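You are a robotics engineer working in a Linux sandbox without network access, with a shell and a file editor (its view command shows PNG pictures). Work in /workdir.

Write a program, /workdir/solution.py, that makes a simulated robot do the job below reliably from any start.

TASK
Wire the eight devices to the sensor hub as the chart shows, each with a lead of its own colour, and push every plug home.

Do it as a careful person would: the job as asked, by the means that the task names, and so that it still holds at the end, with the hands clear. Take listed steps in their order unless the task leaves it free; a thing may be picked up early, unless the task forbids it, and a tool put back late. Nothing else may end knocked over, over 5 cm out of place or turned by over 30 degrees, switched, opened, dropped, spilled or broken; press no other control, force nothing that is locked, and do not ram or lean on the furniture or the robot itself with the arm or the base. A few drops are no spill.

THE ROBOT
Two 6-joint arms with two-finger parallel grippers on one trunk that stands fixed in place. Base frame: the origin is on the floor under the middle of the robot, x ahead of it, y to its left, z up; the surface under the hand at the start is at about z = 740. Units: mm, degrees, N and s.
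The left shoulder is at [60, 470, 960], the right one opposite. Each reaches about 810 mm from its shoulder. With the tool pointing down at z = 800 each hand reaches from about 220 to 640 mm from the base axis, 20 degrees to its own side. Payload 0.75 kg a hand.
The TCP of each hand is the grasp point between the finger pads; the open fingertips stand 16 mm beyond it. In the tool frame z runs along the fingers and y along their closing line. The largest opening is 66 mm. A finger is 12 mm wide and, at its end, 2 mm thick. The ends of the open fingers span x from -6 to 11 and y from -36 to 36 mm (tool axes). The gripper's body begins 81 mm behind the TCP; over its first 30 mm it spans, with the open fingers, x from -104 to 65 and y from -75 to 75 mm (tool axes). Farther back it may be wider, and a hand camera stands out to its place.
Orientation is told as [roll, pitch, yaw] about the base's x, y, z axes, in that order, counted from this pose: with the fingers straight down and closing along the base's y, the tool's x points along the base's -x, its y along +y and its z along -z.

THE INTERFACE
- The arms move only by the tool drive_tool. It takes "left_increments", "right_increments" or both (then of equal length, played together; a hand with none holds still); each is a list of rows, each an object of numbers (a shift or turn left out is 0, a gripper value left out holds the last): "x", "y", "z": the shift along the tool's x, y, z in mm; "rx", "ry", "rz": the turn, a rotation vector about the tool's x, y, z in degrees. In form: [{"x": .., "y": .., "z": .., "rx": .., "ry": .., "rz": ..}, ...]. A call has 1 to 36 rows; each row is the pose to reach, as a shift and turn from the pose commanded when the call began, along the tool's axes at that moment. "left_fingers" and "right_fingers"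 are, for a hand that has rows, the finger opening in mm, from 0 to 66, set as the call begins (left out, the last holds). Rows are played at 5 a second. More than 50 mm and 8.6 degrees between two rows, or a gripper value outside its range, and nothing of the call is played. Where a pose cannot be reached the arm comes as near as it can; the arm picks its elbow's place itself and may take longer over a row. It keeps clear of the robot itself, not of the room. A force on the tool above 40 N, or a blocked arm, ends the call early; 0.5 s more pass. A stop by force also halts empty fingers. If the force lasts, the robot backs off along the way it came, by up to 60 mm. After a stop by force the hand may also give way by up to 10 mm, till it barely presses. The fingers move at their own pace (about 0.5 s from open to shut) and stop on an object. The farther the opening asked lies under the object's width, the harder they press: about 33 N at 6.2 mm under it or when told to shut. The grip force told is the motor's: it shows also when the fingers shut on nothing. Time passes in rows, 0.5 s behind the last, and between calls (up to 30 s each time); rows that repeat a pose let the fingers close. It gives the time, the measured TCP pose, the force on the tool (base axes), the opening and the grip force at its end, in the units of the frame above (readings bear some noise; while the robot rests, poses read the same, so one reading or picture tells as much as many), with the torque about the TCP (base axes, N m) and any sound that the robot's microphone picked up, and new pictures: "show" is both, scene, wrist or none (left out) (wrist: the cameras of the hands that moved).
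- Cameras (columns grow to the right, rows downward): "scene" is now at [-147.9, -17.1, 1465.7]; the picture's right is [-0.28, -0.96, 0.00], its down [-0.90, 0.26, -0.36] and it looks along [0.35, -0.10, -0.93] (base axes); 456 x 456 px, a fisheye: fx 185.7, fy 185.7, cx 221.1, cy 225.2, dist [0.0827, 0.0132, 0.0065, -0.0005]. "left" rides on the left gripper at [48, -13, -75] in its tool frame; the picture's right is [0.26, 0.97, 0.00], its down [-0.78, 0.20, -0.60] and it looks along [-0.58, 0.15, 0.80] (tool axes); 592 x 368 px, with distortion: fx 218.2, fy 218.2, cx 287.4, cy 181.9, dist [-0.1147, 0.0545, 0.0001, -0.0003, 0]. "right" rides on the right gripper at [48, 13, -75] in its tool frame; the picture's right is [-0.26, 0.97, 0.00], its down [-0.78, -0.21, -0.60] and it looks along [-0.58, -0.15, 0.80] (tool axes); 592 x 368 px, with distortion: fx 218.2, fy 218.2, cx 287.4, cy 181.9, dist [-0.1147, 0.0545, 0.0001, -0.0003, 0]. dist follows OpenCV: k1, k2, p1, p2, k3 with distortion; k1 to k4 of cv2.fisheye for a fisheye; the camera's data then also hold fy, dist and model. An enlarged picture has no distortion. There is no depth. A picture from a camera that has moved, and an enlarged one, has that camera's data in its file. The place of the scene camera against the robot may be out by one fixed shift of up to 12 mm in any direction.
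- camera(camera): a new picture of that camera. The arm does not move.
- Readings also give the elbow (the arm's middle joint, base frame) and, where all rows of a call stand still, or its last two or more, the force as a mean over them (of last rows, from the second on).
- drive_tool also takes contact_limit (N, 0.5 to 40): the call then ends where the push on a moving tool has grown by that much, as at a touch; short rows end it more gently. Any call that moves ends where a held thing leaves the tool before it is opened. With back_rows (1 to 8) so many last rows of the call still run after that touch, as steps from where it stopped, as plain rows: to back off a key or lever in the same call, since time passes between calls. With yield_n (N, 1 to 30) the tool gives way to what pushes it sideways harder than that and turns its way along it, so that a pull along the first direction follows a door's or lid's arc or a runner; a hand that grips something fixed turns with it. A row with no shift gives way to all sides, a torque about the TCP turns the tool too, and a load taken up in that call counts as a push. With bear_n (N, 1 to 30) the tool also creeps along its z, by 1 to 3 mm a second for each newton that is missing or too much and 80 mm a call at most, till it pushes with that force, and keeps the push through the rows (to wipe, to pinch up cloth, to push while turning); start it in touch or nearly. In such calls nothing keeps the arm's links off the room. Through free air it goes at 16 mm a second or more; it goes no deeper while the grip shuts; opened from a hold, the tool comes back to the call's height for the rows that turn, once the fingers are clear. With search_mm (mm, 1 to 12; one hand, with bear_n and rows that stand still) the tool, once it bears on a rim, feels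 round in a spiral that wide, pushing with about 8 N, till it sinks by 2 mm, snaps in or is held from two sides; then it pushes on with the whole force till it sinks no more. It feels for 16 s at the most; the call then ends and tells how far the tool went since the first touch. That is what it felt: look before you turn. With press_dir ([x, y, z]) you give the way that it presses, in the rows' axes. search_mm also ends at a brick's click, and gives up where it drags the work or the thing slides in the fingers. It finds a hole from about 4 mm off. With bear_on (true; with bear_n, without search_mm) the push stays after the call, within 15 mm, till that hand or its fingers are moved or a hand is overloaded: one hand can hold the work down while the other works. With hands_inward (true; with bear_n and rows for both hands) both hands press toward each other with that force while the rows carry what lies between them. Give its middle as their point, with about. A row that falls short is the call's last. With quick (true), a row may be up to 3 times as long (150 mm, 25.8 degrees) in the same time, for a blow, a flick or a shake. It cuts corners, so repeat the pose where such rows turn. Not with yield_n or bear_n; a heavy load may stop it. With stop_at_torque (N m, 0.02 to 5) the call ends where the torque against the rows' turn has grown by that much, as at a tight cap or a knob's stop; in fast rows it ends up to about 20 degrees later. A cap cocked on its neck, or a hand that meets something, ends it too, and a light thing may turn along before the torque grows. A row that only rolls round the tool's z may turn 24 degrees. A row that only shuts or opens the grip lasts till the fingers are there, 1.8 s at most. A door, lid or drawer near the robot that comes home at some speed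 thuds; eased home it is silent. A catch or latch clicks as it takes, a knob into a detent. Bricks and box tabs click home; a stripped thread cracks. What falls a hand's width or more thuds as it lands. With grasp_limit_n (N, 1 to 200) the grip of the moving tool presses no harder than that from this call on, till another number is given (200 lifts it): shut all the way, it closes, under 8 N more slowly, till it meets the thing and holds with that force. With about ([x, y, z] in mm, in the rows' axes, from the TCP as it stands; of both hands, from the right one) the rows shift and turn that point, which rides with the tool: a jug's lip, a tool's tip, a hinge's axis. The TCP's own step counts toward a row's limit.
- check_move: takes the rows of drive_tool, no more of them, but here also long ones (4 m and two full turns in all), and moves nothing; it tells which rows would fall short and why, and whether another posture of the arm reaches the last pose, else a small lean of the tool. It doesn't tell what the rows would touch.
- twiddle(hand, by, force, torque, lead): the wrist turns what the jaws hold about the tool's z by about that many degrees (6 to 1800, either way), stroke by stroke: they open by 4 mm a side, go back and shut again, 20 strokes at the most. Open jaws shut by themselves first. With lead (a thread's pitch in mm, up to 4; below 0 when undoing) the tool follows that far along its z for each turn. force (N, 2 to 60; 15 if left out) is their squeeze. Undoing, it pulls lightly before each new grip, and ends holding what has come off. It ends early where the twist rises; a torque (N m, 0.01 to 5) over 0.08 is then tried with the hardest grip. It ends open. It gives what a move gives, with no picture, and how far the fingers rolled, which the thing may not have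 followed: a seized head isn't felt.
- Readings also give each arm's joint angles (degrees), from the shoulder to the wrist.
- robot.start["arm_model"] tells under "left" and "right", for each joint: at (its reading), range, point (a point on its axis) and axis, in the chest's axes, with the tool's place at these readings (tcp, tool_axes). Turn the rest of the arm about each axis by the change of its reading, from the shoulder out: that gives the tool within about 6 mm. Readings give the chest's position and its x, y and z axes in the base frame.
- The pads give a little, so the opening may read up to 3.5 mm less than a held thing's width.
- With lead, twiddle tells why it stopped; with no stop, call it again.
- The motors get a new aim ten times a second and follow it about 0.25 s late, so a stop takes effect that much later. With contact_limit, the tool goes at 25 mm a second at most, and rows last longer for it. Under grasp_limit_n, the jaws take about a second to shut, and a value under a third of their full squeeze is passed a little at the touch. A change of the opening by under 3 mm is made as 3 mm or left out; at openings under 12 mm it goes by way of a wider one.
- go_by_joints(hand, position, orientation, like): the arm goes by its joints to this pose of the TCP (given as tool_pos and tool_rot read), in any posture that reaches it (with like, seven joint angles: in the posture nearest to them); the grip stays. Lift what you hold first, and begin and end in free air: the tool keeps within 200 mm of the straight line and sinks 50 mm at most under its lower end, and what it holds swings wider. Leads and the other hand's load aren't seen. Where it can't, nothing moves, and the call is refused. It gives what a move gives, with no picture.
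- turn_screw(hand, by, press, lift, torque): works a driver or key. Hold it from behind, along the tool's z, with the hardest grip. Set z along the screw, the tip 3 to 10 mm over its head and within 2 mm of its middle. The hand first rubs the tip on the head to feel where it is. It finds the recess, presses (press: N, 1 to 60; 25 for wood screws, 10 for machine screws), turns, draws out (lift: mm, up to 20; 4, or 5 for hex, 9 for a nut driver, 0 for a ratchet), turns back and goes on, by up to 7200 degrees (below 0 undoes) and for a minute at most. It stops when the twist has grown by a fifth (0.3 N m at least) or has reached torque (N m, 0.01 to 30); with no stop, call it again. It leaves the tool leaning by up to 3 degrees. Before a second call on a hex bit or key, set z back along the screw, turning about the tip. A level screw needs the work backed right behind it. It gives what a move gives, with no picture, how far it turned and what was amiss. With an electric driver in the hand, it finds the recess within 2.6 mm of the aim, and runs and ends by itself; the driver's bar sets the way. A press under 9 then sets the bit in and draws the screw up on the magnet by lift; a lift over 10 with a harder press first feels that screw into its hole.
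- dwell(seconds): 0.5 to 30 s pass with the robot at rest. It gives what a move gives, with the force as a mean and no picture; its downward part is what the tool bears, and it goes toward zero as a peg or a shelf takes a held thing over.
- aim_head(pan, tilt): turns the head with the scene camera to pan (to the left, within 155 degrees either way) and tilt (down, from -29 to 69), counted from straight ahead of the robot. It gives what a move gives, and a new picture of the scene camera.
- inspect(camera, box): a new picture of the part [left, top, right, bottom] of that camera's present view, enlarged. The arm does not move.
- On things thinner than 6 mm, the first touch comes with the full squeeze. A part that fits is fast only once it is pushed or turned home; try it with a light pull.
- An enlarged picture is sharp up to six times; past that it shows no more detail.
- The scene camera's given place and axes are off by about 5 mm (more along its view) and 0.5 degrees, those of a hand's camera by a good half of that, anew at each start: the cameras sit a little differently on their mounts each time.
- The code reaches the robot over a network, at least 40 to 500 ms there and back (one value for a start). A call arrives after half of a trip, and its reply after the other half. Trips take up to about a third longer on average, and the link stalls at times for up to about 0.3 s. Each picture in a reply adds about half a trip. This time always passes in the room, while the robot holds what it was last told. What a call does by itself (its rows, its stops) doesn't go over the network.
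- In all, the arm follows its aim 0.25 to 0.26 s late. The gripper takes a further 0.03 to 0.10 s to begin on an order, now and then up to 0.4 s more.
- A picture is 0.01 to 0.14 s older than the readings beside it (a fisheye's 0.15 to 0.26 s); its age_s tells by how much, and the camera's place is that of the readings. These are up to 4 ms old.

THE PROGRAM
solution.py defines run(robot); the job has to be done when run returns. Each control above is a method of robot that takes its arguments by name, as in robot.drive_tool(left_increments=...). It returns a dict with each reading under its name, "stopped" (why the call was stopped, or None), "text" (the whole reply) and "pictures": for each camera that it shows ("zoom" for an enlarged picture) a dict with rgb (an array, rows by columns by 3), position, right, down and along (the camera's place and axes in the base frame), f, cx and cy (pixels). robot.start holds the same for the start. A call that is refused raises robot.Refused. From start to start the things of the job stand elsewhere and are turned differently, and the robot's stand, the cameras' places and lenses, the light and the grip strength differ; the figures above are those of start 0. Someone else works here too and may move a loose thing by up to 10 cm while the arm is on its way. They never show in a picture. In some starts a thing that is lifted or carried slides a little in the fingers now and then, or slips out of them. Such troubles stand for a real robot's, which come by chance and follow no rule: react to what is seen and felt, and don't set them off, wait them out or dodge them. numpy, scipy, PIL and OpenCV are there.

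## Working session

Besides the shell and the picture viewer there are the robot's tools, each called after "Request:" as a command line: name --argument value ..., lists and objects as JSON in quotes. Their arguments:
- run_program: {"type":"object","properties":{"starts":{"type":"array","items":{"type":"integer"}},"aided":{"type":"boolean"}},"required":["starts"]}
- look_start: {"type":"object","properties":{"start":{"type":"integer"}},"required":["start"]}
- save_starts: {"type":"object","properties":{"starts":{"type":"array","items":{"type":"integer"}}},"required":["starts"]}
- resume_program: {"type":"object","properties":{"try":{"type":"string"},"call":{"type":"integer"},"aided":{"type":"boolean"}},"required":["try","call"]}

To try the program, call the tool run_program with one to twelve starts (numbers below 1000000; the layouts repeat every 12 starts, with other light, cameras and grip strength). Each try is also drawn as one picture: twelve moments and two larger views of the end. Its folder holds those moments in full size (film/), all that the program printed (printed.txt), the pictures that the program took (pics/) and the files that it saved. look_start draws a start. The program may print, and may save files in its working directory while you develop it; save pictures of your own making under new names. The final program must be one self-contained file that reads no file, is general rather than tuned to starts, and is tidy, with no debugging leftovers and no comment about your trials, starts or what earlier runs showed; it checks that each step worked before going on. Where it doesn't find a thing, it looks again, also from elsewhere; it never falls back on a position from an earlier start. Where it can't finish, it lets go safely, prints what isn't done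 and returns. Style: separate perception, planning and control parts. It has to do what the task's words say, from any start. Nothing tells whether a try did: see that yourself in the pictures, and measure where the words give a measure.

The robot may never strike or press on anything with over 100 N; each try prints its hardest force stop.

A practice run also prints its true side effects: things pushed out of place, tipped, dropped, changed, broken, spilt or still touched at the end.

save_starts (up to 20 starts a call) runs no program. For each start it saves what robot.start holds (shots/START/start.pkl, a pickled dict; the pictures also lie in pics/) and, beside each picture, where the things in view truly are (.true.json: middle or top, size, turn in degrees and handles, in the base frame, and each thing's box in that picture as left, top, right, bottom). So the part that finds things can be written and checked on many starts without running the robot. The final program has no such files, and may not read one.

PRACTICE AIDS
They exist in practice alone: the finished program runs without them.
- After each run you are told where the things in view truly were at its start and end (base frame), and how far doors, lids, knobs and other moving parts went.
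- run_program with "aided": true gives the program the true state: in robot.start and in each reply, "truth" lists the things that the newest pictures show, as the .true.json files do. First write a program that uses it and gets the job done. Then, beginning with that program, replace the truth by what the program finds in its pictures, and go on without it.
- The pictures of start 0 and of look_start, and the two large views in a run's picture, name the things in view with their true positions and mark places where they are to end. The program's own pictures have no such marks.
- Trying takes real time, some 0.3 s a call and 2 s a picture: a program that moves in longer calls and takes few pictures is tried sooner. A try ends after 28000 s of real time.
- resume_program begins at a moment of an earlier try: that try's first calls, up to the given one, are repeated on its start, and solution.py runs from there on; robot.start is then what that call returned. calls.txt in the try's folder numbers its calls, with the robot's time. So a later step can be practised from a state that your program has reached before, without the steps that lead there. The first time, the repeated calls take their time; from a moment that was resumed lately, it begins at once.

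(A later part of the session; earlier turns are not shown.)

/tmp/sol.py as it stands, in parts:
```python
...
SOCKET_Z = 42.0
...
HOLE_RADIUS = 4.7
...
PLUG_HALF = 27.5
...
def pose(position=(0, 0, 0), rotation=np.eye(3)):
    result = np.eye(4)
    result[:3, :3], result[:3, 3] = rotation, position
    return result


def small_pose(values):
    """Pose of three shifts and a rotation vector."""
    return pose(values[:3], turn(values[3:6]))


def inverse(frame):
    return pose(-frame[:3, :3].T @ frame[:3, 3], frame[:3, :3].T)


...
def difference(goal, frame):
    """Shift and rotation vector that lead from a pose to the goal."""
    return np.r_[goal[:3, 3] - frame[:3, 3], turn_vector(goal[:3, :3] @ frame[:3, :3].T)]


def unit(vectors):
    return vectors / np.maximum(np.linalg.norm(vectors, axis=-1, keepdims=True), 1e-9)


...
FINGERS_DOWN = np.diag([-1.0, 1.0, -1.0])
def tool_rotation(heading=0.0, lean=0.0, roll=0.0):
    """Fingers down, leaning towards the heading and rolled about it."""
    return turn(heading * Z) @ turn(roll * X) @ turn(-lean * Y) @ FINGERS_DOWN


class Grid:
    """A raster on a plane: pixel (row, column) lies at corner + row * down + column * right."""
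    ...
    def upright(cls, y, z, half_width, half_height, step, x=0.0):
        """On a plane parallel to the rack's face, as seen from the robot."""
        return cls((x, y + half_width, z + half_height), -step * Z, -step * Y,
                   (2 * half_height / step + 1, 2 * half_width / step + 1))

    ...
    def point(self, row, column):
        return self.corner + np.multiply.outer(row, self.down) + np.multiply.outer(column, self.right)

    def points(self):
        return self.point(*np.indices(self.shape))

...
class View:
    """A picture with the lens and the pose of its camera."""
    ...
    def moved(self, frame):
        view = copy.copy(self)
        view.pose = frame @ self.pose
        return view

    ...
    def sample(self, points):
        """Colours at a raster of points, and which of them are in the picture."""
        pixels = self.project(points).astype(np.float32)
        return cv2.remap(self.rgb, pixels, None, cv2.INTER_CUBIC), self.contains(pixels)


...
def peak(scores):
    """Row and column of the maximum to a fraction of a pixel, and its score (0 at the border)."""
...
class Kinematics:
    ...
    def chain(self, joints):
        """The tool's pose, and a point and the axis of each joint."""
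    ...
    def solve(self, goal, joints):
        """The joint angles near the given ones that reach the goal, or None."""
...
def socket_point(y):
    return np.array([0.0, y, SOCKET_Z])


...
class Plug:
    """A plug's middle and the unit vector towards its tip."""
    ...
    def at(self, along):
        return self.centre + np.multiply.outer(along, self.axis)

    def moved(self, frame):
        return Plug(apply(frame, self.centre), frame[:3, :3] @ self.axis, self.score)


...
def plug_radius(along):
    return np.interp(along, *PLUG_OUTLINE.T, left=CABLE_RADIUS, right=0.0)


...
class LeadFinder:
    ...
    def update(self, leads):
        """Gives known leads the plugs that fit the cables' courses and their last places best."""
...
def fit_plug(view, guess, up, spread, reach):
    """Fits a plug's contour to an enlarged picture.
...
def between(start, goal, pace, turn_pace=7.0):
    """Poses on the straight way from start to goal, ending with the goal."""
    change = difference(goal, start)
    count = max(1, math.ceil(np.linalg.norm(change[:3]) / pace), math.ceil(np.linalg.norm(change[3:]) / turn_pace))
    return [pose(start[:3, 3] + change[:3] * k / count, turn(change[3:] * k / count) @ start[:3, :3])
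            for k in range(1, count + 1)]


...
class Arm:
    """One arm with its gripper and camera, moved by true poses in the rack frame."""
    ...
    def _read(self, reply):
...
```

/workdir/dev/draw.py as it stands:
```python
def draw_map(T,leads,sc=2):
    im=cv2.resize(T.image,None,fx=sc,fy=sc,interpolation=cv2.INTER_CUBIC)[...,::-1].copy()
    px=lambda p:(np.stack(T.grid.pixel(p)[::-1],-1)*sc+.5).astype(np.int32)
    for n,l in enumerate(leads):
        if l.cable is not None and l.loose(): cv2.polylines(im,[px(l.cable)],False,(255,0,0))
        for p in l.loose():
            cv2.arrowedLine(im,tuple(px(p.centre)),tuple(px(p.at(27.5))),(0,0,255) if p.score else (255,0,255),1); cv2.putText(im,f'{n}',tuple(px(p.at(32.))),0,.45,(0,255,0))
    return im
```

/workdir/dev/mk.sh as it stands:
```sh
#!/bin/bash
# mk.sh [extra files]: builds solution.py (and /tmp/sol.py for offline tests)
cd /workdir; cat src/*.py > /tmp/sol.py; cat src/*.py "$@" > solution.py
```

View /tmp/m.png

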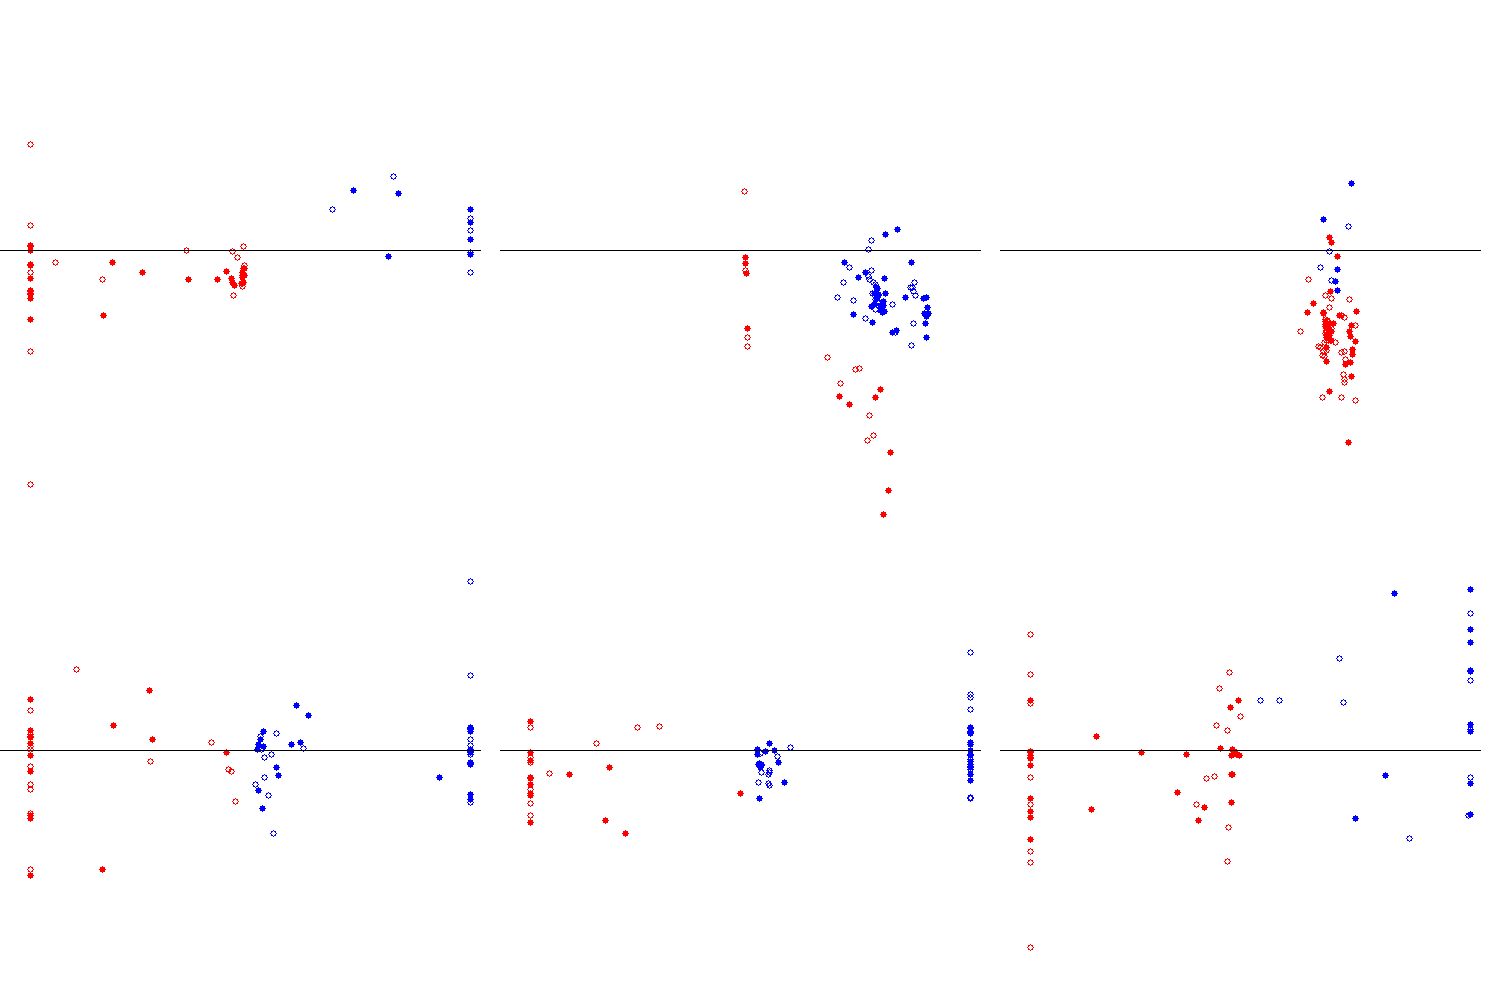

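```bash
cd /workdir; cat > dev/a9.py <<'EOF'
import sys,pickle,time; sys.path.insert(0,'/tmp')
import sol; from sol import *
np.set_printoptions(suppress=True,linewidth=200,precision=2)
import glob
D,S,L=pickle.load(open('runs/016_start17/data.pkl','rb'))
st=pickle.load(open(sorted(glob.glob('shots/*/start.pkl'))[0],'rb'))
class R: start=st
eul=lambda f:Rotation.from_matrix(f[:3,:3]@FINGERS_DOWN).as_euler('xyz',degrees=True)
for side in('left',):
    a=Arm(R,side); aim=a.rest; known=False
    for n,k,r in L:
        if n=='go_by_joints' and k['hand']==side: known=True; aim=a.rest; a._read(r)
        if n=='drive_tool' and known and side+'_increments' in k:
            w=k[side+'_increments'][-1]; old=aim; p=a.reading; aim=aim@small_pose([w[c] for c in('x','y','z','rx','ry','rz')]); a._read(r)
            if np.linalg.norm(difference(aim,old)[:3])<8: print('daim',difference(aim,old)[:3],'dpos',difference(a.reading,p)[:3],'aim',eul(aim),'read',eul(a.reading),r['left_joint angles'])
            else: print()
EOF
python dev/a9.py | cat -s
```

```text
daim [ 0.99 -2.04 -1.99] dpos [ 2.3 -0.2 -2.2] aim [  1.43 -23.93   2.7 ] read [  1.8 -22.9   2.5] [21.9, 23.0, 0.0, 128.6, -53.6, 13.5, 75.6]
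daim [ 0.24 -1.37 -2.16] dpos [ 0.2  0.4 -2.7] aim [  1.03 -23.99   2.7 ] read [  1.9 -22.8   2.5] [21.9, 23.6, 0.0, 128.5, -55.1, 13.4, 77.2]

daim [ 6.95 -3.02 -0.04] dpos [ 0.8 -0.1  0. ] aim [  0.96 -23.91   2.69] read [  1.7 -23.    3. ] [22.0, 24.1, 0.0, 128.9, -59.2, 12.9, 81.9]
daim [0. 0. 0.] dpos [2.2 0.7 0.2] aim [  0.96 -23.91   2.69] read [  1.9 -23.4   2.5] [21.9, 24.3, 0.0, 128.7, -60.9, 12.8, 83.0]

daim [ 4.   -0.53  2.43] dpos [ 4.5 -0.2  2.9] aim [  2.51 -24.58  -6.68] read [  2.8 -23.3  -7. ] [15.9, 24.4, 0.0, 115.9, -20.7, 18.1, 27.9]
daim [ 3.97 -0.27  0.17] dpos [4.  0.1 0.5] aim [  2.47 -24.56  -6.57] read [  2.5 -23.3  -6.6] [15.7, 24.8, 0.0, 115.0, -19.3, 18.6, 26.8]
daim [ 1.12 -3.68 -0.37] dpos [ 1.3 -0.1  0. ] aim [  2.52 -24.52  -6.96] read [  2.7 -23.1  -6.8] [15.7, 25.0, 0.0, 114.5, -19.2, 19.1, 26.5]
daim [ 2.56 -0.28 -0.09] dpos [ 2.2 -1.2 -0.7] aim [  2.46 -24.68  -6.94] read [  2.6 -23.3  -7. ] [15.7, 25.4, 0.0, 114.1, -18.7, 18.9, 25.8]
daim [ 2.62  3.83 -0.1 ] dpos [1.6 1.3 0.3] aim [  2.54 -24.57  -6.44] read [  2.6 -23.2  -6.5] [15.5, 25.5, 0.0, 113.7, -18.8, 19.2, 26.1]
daim [ 2.07 -1.   -0.01] dpos [ 2.5 -0.5  0.2] aim [  2.65 -24.6   -6.68] read [  2.6 -23.2  -6.4] [15.5, 25.8, 0.0, 113.1, -18.6, 19.5, 25.9]
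daim [ 2.32  1.   -0.08] dpos [ 2.8 -0.1 -0.3] aim [  2.73 -24.62  -6.72] read [  2.8 -23.4  -6.9] [15.4, 26.1, 0.0, 112.6, -18.8, 19.5, 25.6]

daim [0. 0. 0.] dpos [ 0.6 -1.   0. ] aim [  1.78 -23.83   2.27] read [  2.  -23.1   2.6] [22.3, 23.0, 0.0, 129.1, -56.6, 13.5, 79.0]

daim [ 1.54  0.47 -3.07] dpos [ 2.8 -0.6 -2.2] aim [  1.34 -24.7   -6.59] read [  1.8 -23.5  -6.6] [32.9, 35.4, 0.0, 103.2, -30.3, 23.9, 52.6]

daim [0. 0. 0.] dpos [2.5 1.4 0.1] aim [  1.13 -24.6   -6.58] read [  1.7 -23.7  -6.2] [32.6, 35.7, 0.0, 103.3, -31.3, 23.3, 53.7]

daim [ 3.53 -0.05 -0.09] dpos [ 3.3 -0.4  0.2] aim [  2.1  -24.87  -6.5 ] read [  2.3 -23.5  -6.8] [25.6, 28.1, 0.0, 108.6, -24.7, 23.6, 40.2]
daim [ 1.12 -1.27 -0.43] dpos [ 1.8 -0.8 -0.3] aim [  1.88 -24.73  -6.41] read [  2.3 -23.5  -6.6] [25.6, 28.4, 0.0, 108.1, -24.5, 23.8, 40.1]
daim [ 2.19  1.03 -0.04] dpos [2.6 0.  0.6] aim [  1.86 -24.75  -5.97] read [  2.3 -23.3  -6.2] [25.4, 28.7, 0.0, 107.3, -23.9, 24.4, 39.8]
daim [ 0.67  0.77 -0.76] dpos [ 0.7  1.5 -0.1] aim [  1.86 -24.45  -5.72] read [  2.3 -23.3  -6.1] [25.2, 28.7, 0.0, 107.3, -23.8, 24.4, 39.5]
daim [ 1.9  -0.15  0.02] dpos [ 1.1 -0.4  0.3] aim [  1.85 -24.44  -5.73] read [  2.3 -23.3  -6.2] [25.1, 28.9, 0.0, 107.0, -23.5, 24.5, 39.2]
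daim [ 2.47 -0.47 -0.31] dpos [ 2.4 -0.6 -1.2] aim [  1.74 -24.53  -5.72] read [  2.3 -23.3  -6.2] [25.1, 29.3, 0.0, 106.4, -23.4, 24.7, 39.0]

daim [0. 0. 0.] dpos [ 0.4 -0.8 -0.8] aim [  1.25 -24.23  -5.91] read [  1.9 -23.2  -6.1] [32.5, 35.5, 0.0, 103.5, -30.3, 23.9, 52.8]

daim [ 3.6   0.45 -1.97] dpos [ 4.2  1.2 -1.5] aim [  1.62 -28.06 -16.39] read [  2.7 -26.9 -17. ] [43.6, 36.9, 0.0, 100.6, -37.4, 23.7, 59.2]
daim [-0.04 -0.06 -1.53] dpos [ 0.4 -0.1 -1.4] aim [  1.6  -28.05 -16.39] read [  2.7 -27.  -17. ] [43.6, 37.1, 0.0, 100.6, -37.8, 23.5, 59.6]
daim [-0.03 -0.05 -1.41] dpos [ 0.6 -1.  -0.1] aim [  1.59 -28.04 -16.39] read [  2.3 -27.2 -16.9] [43.6, 37.2, 0.0, 100.6, -38.0, 23.1, 60.0]
daim [0. 0. 0.] dpos [-0.8 -0.2 -0.8] aim [  1.59 -28.04 -16.39] read [  2.  -26.9 -16.7] [43.5, 37.2, 0.0, 100.6, -36.9, 23.0, 59.0]

daim [ 4.37 -0.37 -0.61] dpos [ 4.  -1.5 -2.5] aim [-21.11 -28.04   3.65] read [-19.8 -27.1   3. ] [48.7, 47.1, 0.0, 74.8, -16.3, 26.6, 59.4]
daim [4.01 0.27 1.06] dpos [3.9 0.6 0.6] aim [-21.2  -27.69   3.99] read [-19.7 -26.4   3.5] [48.3, 47.7, 0.0, 73.4, -14.8, 27.8, 58.2]
daim [ 3.68 -0.21  1.53] dpos [ 3.9 -0.8  2.7] aim [-21.1  -28.49   3.45] read [-19.7 -27.2   3. ] [48.1, 47.8, 0.0, 72.8, -15.2, 27.8, 57.7]
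daim [ 1.04 -0.23 -0.48] dpos [1.4 0.3 0.2] aim [-21.46 -28.01   3.97] read [-20.2 -27.    3.3] [47.9, 47.8, 0.0, 72.8, -14.4, 27.5, 57.1]
daim [ 1.9   0.16 -0.05] dpos [ 2.3  0.4 -0.6] aim [-21.38 -28.02   3.96] read [-20.2 -27.1   3.2] [47.7, 48.1, 0.0, 72.4, -14.0, 27.5, 56.5]
daim [ 2.11 -0.65  0.29] dpos [ 1.4 -0.7 -0.3] aim [-21.59 -27.98   4.31] read [-19.9 -27.    3.1] [47.7, 48.5, 0.0, 71.5, -14.1, 28.3, 56.5]
daim [2.15 0.3  0.  ] dpos [ 2.3  0.2 -0.3] aim [-21.46 -28.04   4.17] read [-20.  -26.9   3.5] [47.5, 48.8, 0.0, 71.0, -13.8, 28.5, 56.4]

daim [0. 0. 0.] dpos [-1.7  1.2 -5.9] aim [  0.86 -28.03 -15.14] read [  1.3 -27.4 -15.6] [43.2, 36.6, 0.0, 100.0, -35.9, 23.4, 58.6]
```

```bash
cd /workdir; sed -n '/^def run/,$p' runs/012_start0/solution.py | cut -c1-260; cat runs/012_start0/out.txt | cut -c1-220
```

```text
def run(robot):
    global A
    A=pickle.load(open('/workdir/shots/0/start.pkl','rb'))['arm_model']
    robot=Rec(robot); b=Bot(robot); h='left'; f=open('out.txt','w'); c=Fine(b,h)
    def say(s=''):
        r=b.last; print(len(robot.log)-1,s,brief(r,h)[:-10 if not r['stopped'] else None],r[h+'_moment'],tb(tplug(r,b.pose(h)[0])),c.e.round(1),extra(r),file=f,flush=True)
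    R=toolR(1,20); b.cmd[h]=(np.array([460.,205,810]),toolR(0,20)); off=[]
    for p in([480,165,800],[490,163,793],[494,163,794],[497.3,163,794.5]):
        c.go(p,R); say(p)
    off=np.array([8.975,1.525,-12.95])
    P=np.array([518,164.7,781.8])-off
    for x in(-8,-4,-2,0,2):
        c.go(P+[x,0,0],R,learn=x<0); say((x,(b.pose(h)[0]-P).round(1)))
    robot.inspect(camera=h,box=[235,100,355,220])
    for x,F in((3,3),(4,6),(5,9),(6,12),(7,15),(8,18),(9,21),(10,24)):
        c.go(P+[x,0,0],R,learn=False,F=(F,0,0),lever=(36,1.5,-13)); say((x,F,(b.pose(h)[0]-P).round(1)))
        if b.last['stopped']: break
    robot.inspect(camera=h,box=[235,100,355,220])
    c.go(b.pose(h)[0],R,learn=False); say('relax')
    b.move(**{h:b.cmd[h]},hold=3,fingers={h:22}); say('open')
    c.go(b.pose(h)[0]+[-10,0,30],R,learn=False,step=10); say('up')
    robot.inspect(camera=h,box=[235,100,355,220])
    robot.camera(camera=h)
    robot.save()
1 [480, 165, 800] t=29.5 pos=[477.2, 163.1, 799.4] rot=[-0.2, -20.0, 0.7] F=[-9.0, 8.6, 2.2] w=13.3 g=33.1 [0.03, -0.09, -0.13] [486.0, 165.0, 787.0] yaw-90.0 tilt90 [-0.1  0.4 -0.8  0.1  0.5  0. ] []
2 [490, 163, 793] t=30.8 pos=[490.5, 165.9, 793.4] rot=[-0.1, -19.8, 1.3] F=[-8.3, 6.0, 2.3] w=13.3 g=32.9 [0.02, 0.1, 0.09] [499.0, 168.0, 780.0] yaw-89.0 tilt89 [-0.1  0.6 -1.1 -0.3  0.5  0.2] []
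3 [494, 163, 794] t=32.1 pos=[494.9, 163.6, 793.7] rot=[0.3, -19.9, 1.1] F=[-9.3, 8.4, 2.2] w=13.3 g=32.8 [-0.17, -0.02, 0.1] [504.0, 166.0, 781.0] yaw-89.0 tilt89 [ 0.   0.3 -0.6 -0.2  0.   0.1] []
4 [497.3, 163, 794.5] t=33.4 pos=[497.7, 161.1, 795.2] rot=[-0.2, -19.9, 1.3] F=[-10.6, 7.7, 2.0] w=13.3 g=32.8 [-0.08, -0.1, 0.04] [506.0, 163.0, 782.0] yaw-89.0 tilt89 [-0.2  0.3 -0.3 -0.5 -0.2  0.1] []
5 (-8, array([-8. , -1.2,  0.1])) t=34.8 pos=[501.0, 162.0, 794.9] rot=[-0.2, -19.9, 1.4] F=[-10.7, 7.7, 2.2] w=13.3 g=33.1 [-0.05, -0.11, 0.05] [510.0, 164.0, 782.0] yaw-89.0 tilt89 [-0.3  0.3 -0.3 -0.5 -0.2 -0.1] []
6 (-4, array([-4.9, -0.1, -0.1])) t=36.0 pos=[504.1, 163.1, 794.6] rot=[0.1, -20.0, 0.8] F=[-10.5, 8.1, 2.2] w=13.3 g=33.1 [-0.14, -0.06, 0.11] [513.0, 165.0, 782.0] yaw-90.0 tilt90 [-0.3  0.4 -0.6 -0.3  0.   0. ] []
7 (-2, array([-2. ,  0.1, -0.9])) t=37.3 pos=[507.0, 163.3, 793.9] rot=[0.2, -20.1, 0.6] F=[-11.0, 7.6, 2.2] w=13.3 g=33.0 [-0.06, -0.11, 0.01] [516.0, 165.0, 781.0] yaw-90.0 tilt90 [-0.3  0.3 -0.6 -0.1  0.2  0.1] []
8 (0, array([ 0.1,  0.1, -0.2])) t=38.6 pos=[509.1, 163.3, 794.5] rot=[0.2, -20.1, 0.7] F=[-9.9, 7.9, 1.4] w=13.3 g=32.9 [-0.06, -0.07, 0.04] [518.0, 165.0, 781.0] yaw-90.0 tilt90 [-0.3  0.3 -0.6 -0.1  0.1  0.1] []
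9 (2, array([0.6, 0. , 0.1])) t=40.0 pos=[509.6, 163.2, 794.9] rot=[0.3, -19.9, 0.7] F=[-13.2, 8.7, 3.9] w=13.3 g=33.2 [-0.03, -0.17, 0.08] [518.0, 165.0, 782.0] yaw-90.0 tilt90 [-0.4  0.4 -0.7 -0.2 -0.2  0.1] []
11 (3, 3, array([3. , 0.1, 0. ])) t=41.8 pos=[512.0, 163.3, 794.8] rot=[0.1, -20.1, 0.9] F=[-7.2, 3.3, 4.0] w=13.3 g=33.1 [0.06, 0.22, 0.16] [520.0, 165.0, 782.0] yaw-90.0 tilt90 [-1.1  0.3 -0.8 -0.5 -0.2 -0.1] []
12 (4, 6, array([3.4, 0.4, 0.1])) t=43.1 pos=[512.4, 163.6, 794.9] rot=[0.0, -20.0, 0.8] F=[-17.2, 8.5, 1.3] w=13.3 g=33.3 [0.01, 0.02, 0.04] [521.0, 165.0, 782.0] yaw-90.0 tilt90 [-1.8  0.3 -1.2 -1.  -0.1  0.2] []
13 (5, 9, array([5.5, 0.8, 0.4])) t=44.4 pos=[514.5, 164.0, 795.1] rot=[-0.1, -20.1, 0.7] F=[-18.8, 7.7, 0.9] w=13.3 g=33.0 [-0.26, 0.08, -0.07] [523.0, 165.0, 782.0] yaw-90.0 tilt90 [-2.4  0.2 -1.4 -1.4 -0.1  0.5] []
14 (6, 12, array([6.1, 0.8, 0. ])) t=45.7 pos=[515.1, 164.0, 794.8] rot=[0.0, -20.1, 0.8] F=[-20.5, 6.8, 1.7] w=13.3 g=32.4 [-0.23, 0.19, 0.05] [523.0, 165.0, 782.0] yaw-90.0 tilt90 [-3.1  0.1 -1.6 -1.5 -0.3  0.2] []
15 (7, 15, array([7.6, 1. , 0. ])) t=47.0 pos=[516.6, 164.2, 794.8] rot=[0.2, -20.0, 0.7] F=[-27.4, 9.8, 3.0] w=13.3 g=32.9 [-0.19, -0.08, 0.0] [524.0, 165.0, 782.0] yaw-90.0 tilt90 [-4.  -0.1 -1.5 -1.9 -0.8  0.3] []
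16 (8, 18, array([11.7,  1.3,  0. ])) t=48.3 pos=[520.7, 164.5, 794.8] rot=[-0.2, -20.2, 1.1] F=[-28.7, 6.6, 1.0] w=13.3 g=33.1 [-0.21, -0.04, -0.06] [529.0, 165.0, 782.0] yaw-90.0 tilt90 [-4.4 -0.4 -1.3 -2.4 -0.8  0.4] 
17 (9, 21, array([11.7,  1.6,  0.2])) t=49.6 pos=[520.7, 164.8, 795.0] rot=[0.0, -20.1, 0.8] F=[-22.2, 0.7, -8.0] w=13.3 g=33.4 [-0.26, 0.12, -0.08] [529.0, 165.0, 782.0] yaw-90.0 tilt90 [-5.1 -1.9 -0.7 -2.6 -1.   0.6] [
18 (10, 24, array([12. ,  1.5,  0.2])) t=50.9 pos=[521.0, 164.7, 795.0] rot=[-0.2, -19.8, 1.3] F=[-38.8, 10.4, -1.8] w=13.3 g=33.2 [-0.26, -0.05, -0.18] [529.0, 165.0, 782.0] yaw-90.0 tilt90 [-5.8 -1.1 -1.8 -3.3 -1.4  0.
20 relax t=52.9 pos=[520.3, 163.3, 795.4] rot=[-0.1, -20.0, 0.9] F=[11.1, -8.3, -4.3] w=13.3 g=32.8 [0.09, 0.14, 0.04] [528.0, 165.0, 782.0] yaw-90.0 tilt90 [-0.2 -1.1  0.4 -0.3 -0.1  0.1] []
21 open t=54.6 pos=[519.9, 164.4, 795.5] rot=[0.2, -19.8, 0.8] F=[6.37, -4.73, -4.3] w=22.3 g=0.0 [-0.12, 0.03, 0.0] [528.0, 165.0, 782.0] yaw-90.0 tilt90 [-0.2 -1.1  0.4 -0.3 -0.1  0.1] []
22 up t=56.5 pos=[512.5, 166.7, 826.9] rot=[0.0, -20.2, 1.2] F=[10.7, -8.2, -4.2] w=22.3 g=0.0 [0.0, -0.12, 0.02] [528.0, 165.0, 782.0] yaw-90.0 tilt90 [ 0.2 -1.1  0.5 -0.2  0.   0.1] []
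```

```bash
cd /workdir; cat > /tmp/b1.py <<'EOF'
import sys,pickle,time,glob,json; sys.path.insert(0,'/tmp')
import sol; from sol import *
np.set_printoptions(suppress=True,linewidth=200,precision=1)
st=pickle.load(open('shots/0/start.pkl','rb'))
class R: start=st
a=Arm(R,'left'); k=a.kinematics; print(k.limits,k.points,k.axes,k.home,k.tool,sep='\n')
print(np.linalg.norm(k.points[2]-k.points[1]),np.linalg.norm(k.points[4]-k.points[2]))
base=pose((-545.5,30,-740))
q0=k.solve(a.rest,a.joints)
def go(T):
    q=q0; 
    for w in between(a.rest,inverse(base)@T,30,10):
        q=k.solve(w,q)
        if q is None: return None,0
    P=k.chain(q)[1]; return q,np.linalg.norm(P[4]-P[1])
for x in(-230,-155,-100,-40):
  for y in(420,300,150,30):
    print(x,y,end=' ')
    for lean in(10,22,30):
      for h in(-30,0,30):
        q,d=go(pose((x,y,19),tool_rotation(h,lean))); print('   --------    ' if q is None else '%4d/%3d/%3d'%(q[3],q[4],d),end=' ')
      print('|',end='')
    print()
EOF
python /tmp/b1.py; cat dev/a4.py | head -40
```

```text
[[-175.  175.]
 [-104.   70.]
 [   2.  178.]
 [-175.  175.]
 [-105.  126.]
 [-175.  175.]]
[[  60.1  470.   912. ]
 [  60.1  470.   960.1]
 [ 135.3  377.3 1241.7]
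 [ 261.1  221.9 1243.7]
 [ 324.1  144.3 1244.7]
 [ 322.6  146.1 1139.9]]
[[ 0.   0.  -1. ]
 [ 0.8  0.6  0. ]
 [ 0.8  0.6  0. ]
 [-0.6  0.8 -0. ]
 [ 0.8  0.6 -0. ]
 [ 0.  -0.   1. ]]
[51.  11.7 77.7  0.  91.9 50.7]
[[  -1.     0.    -0.   321.2]
 [   0.     1.     0.   147.8]
 [   0.     0.    -1.  1045. ]
 [   0.     0.     0.     1. ]]
305.85436169839596 299.8910195338047
-230 420   13/ 10/234  -17/ 11/234  -27/ 17/245 | 142/ 10/196 -129/ 11/198  -74/ 19/224 | 156/ 24/173 -146/ 24/177  -91/ 27/214 |
-230 300   -5/ 16/290  -18/ 21/297  -20/ 28/313 |-117/  4/251  -67/ 17/269  -45/ 31/304 |-159/ 16/227  -94/ 23/254  -57/ 36/302 |
-230 150   -8/ 31/401  -13/ 37/413  -14/ 44/430 | -35/ 17/366  -37/ 32/394  -29/ 48/431 | -79/ 15/345  -54/ 33/384  -38/ 52/434 |
-230 30   -7/ 47/505  -11/ 54/519  -11/ 62/536 | -23/ 33/473  -27/ 49/503  -23/ 67/542 | -43/ 26/453  -39/ 48/495  -31/ 71/547 |
-155 420    9/ 19/306   -7/ 19/306  -18/ 24/315 |  80/  7/269  -83/  6/268  -58/ 20/290 | 135/ 16/247 -142/ 15/245  -82/ 25/277 |
-155 300    0/ 24/351  -12/ 26/357  -16/ 33/370 |  -6/  5/311  -50/ 17/324  -41/ 32/356 |-174/  8/287  -88/ 19/306  -56/ 35/350 |
-155 150   -5/ 37/448  -11/ 42/458  -12/ 49/474 | -21/ 20/410  -32/ 34/433  -28/ 50/469 | -57/ 12/387  -50/ 32/420  -38/ 53/469 |
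-155 30   -5/ 54/543   -9/ 60/555  -10/ 70/572 | -17/ 36/507  -24/ 51/535  -23/ 71/572 | -33/ 27/486  -36/ 48/524  -31/ 73/574 |
-100 420    7/ 25/360   -5/ 25/359  -14/ 29/368 |  45/ 11/323  -37/  8/321  -46/ 23/341 | 109/ 12/301 -127/  9/297  -72/ 24/327 |
-100 300    0/ 30/399   -9/ 32/403  -14/ 38/416 |   5/ 11/359  -37/ 19/369  -36/ 34/399 | 138/  2/335  -75/ 17/349  -52/ 36/390 |
-100 150   -3/ 42/486   -9/ 47/495  -11/ 54/511 | -12/ 24/448  -27/ 36/468  -27/ 53/503 | -34/ 13/424  -45/ 32/452  -37/ 54/500 |
-100 30   -4/ 62/575   -8/ 69/586   -9/ 83/603 | -13/ 41/538  -22/ 56/563  -22/ 80/600 | -24/ 29/516  -33/ 50/550  -30/ 81/600 |
-40 420    6/ 33/420   -3/ 32/418  -11/ 36/426 |  28/ 18/383  -17/ 14/379  -36/ 27/398 |  72/ 12/361  -78/  6/355  -59/ 26/382 |
-40 300    1/ 37/453   -6/ 39/456  -11/ 44/468 |   8/ 18/414  -25/ 23/421  -31/ 38/448 |  33/  6/390  -55/ 17/400  -46/ 38/438 |
-40 150   -1/ 50/532   -7/ 54/539  -10/ 62/554 |  -6/ 30/492  -22/ 41/510  -25/ 58/543 | -16/ 17/468  -38/ 34/492  -35/ 57/538 |
-40 30    --------        --------        --------     |  -9/ 49/576  -18/ 66/598    --------     | -16/ 35/553  -28/ 56/584    --------     |
import sys,pickle,time; sys.path.insert(0,'/tmp')
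import sol; from sol import *
exec(open('dev/draw.py').read())
np.set_printoptions(suppress=True,linewidth=200,precision=2)
out=[]
for s in range(12):
    L=pickle.load(open(f'runs/004_start{s}/log.pkl','rb'))
    V=[View(r['pictures']['zoom']) for r in L if 'zoom' in r['pictures']]
    H=fit_head(V[1:3],find_hub(V[0])); V=[v.moved(H) for v in V]
    t=time.time(); T=TableMap(V); t1=time.time(); leads=[]
    for c in T.plugs:
        F=LeadFinder(T,c); l=F.discover(4); F.update(l); leads+=l; print(s,c,np.array([p.score for p in F.plugs])[6:11],np.array([x.cost for x in l]).round(0),end=' ')
    print(round(t1-t,1),round(time.time()-t1,1))
    out.append(draw_map(T,leads,1)[10:240])
cv2.imwrite('/tmp/m.png',np.hstack([np.vstack(out[:6]),np.vstack(out[6:])]))
```

```bash
cd /workdir; cat >> src/28_close.py <<'EOF'
def find_hole(view, y, plug):
    """Sideways and upward offset of a socket's hole from where it is expected, or None.

    The held plug may hide a part of it.
    """
    step, reach = 0.15, 4.5
    size, shift = int((reach + HOLE_RADIUS) / step) + 2, int(reach / step)
    grid = Grid.upright(y, SOCKET_Z, size * step, size * step, step)
    points = grid.points()
    image = cv2.GaussianBlur(np.log(view.sample(points)[0].max(2) + np.float32(10)), (0, 0), 1.3)
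    sight = unit(points - view.eye)
    hidden = np.zeros(grid.shape, bool)
    for along in np.arange(5.0, PLUG_HALF - 1, 2.0):
        hidden |= np.linalg.norm(np.cross(sight, plug.at(along) - view.eye), axis=2) < plug_radius(along)
    slopes = np.array(np.gradient(image)) * ~hidden
    votes, angles = 0.0, np.radians(np.arange(0, 360, 6))
    for outward in np.c_[np.cos(angles), np.sin(angles)]:
        slope = np.tensordot(outward, slopes, 1)
        centre = size + outward[::-1] * HOLE_RADIUS / step
        votes += cv2.getRectSubPix((np.maximum(slope, 0) / (np.abs(slope) + 0.05)).astype(np.float32),
                                   (2 * shift + 1,) * 2, tuple(centre)) / len(angles)
    i, j, score = peak(votes)
    return (grid.point(i + size - shift, j + size - shift) - socket_point(y))[1:] if score > 0.18 else None


EOF
bash dev/mk.sh; cat > dev/a10.py <<'EOF'
import sys,pickle,time; sys.path.insert(0,'/tmp')
import sol; from sol import *
np.set_printoptions(suppress=True,linewidth=200,precision=2)
D=pickle.load(open('runs/016_start17/data.pkl','rb'))[0]
def V(d):
    v=View.__new__(View); v.__dict__.update(d); return v
pk=sol.peak
def pp(s):
    r=pk(s); print('   score %.2f'%r[2],end=' '); return r
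sol.peak=pp
out=[]
for d in D:
    v=V(d['view']); T=d['tool']; p0=Plug(*d['plug'])
    if d['tag']=='shut': held=fit_plug(v,p0,Z,(3,3,1,4,1),6).moved(inverse(T))
    if not d['tag'].startswith('sock'): continue
    for sol.HOLE_RADIUS in(4.5,4.9,4.7): o=find_hole(v,d['sock'],held.moved(T))
    print(d['tag'],o,held.moved(T).at(27.5)-socket_point(d['sock']))
    g=Grid.upright(d['sock']+o[0],42+o[1],12,12,.1); im=v.sample(g.points())[0][...,::-1].copy(); im=(255*(im/255.)**.6).astype(np.uint8)
    for a in range(0,360,15): cv2.circle(im,(int(120.5+47*math.cos(math.radians(a))),int(120.5+47*math.sin(math.radians(a)))),0,(0,0,255))
    out.append(im)
cv2.imwrite('/tmp/m.png',np.vstack([np.hstack(out[i::3]) for i in range(3)]))
EOF
python dev/a10.py; df -h /workdir | tail -1
```

```text
   score 0.44    score 0.78    score 0.62 sock-14 [0.44 0.45] [-15.69   1.08   0.25]
   score 0.46    score 0.78    score 0.67 sockall [0.36 0.43] [-15.69   1.08   0.25]
   score 0.41    score 0.53    score 0.47 sock-6 [0.26 0.85] [-6.46  0.46 -0.09]
   score 0.53    score 0.70    score 0.61 sock-14 [0.4  0.69] [-13.23   0.75   0.64]
   score 0.55    score 0.70    score 0.64 sockall [0.4  0.55] [-13.23   0.75   0.64]
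   score 0.43    score 0.55    score 0.48 sock-6 [0.45 0.63] [-6.51  1.21  0.14]
   score 0.55    score 0.72    score 0.61 sock-14 [0.8  0.67] [-14.03   0.8    0.63]
   score 0.55    score 0.72    score 0.66 sockall [0.69 0.54] [-14.03   0.8    0.63]
   score 0.45    score 0.59    score 0.52 sock-6 [0.68 0.86] [-6.75  0.86 -0.45]
   score 0.53    score 0.78    score 0.62 sock-14 [0.13 0.2 ] [-15.8    1.25   1.05]
   score 0.56    score 0.78    score 0.66 sockall [0.04 0.19] [-15.8    1.25   1.05]
   score 0.42    score 0.57    score 0.48 sock-6 [0.11 0.34] [-9.31  0.93  0.36]
   score 0.46    score 0.82    score 0.63 sock-14 [0.33 0.2 ] [-16.75   1.6    0.04]
   score 0.47    score 0.84    score 0.67 sockall [0.22 0.04] [-16.75   1.6    0.04]
   score 0.41    score 0.52    score 0.46 sock-6 [0.13 0.71] [-7.78  0.95  0.91]
   score 0.49    score 0.69    score 0.53 sock-14 [0.26 0.64] [-12.9    0.65  -0.46]
   score 0.50    score 0.70    score 0.55 sockall [0.17 0.61] [-12.9    0.65  -0.46]
   score 0.40    score 0.43    score 0.42 sock-6 [-0.14  1.14] [-4.98  2.02  2.04]
/dev/vda        252G  1.9G   80G   3% /
```

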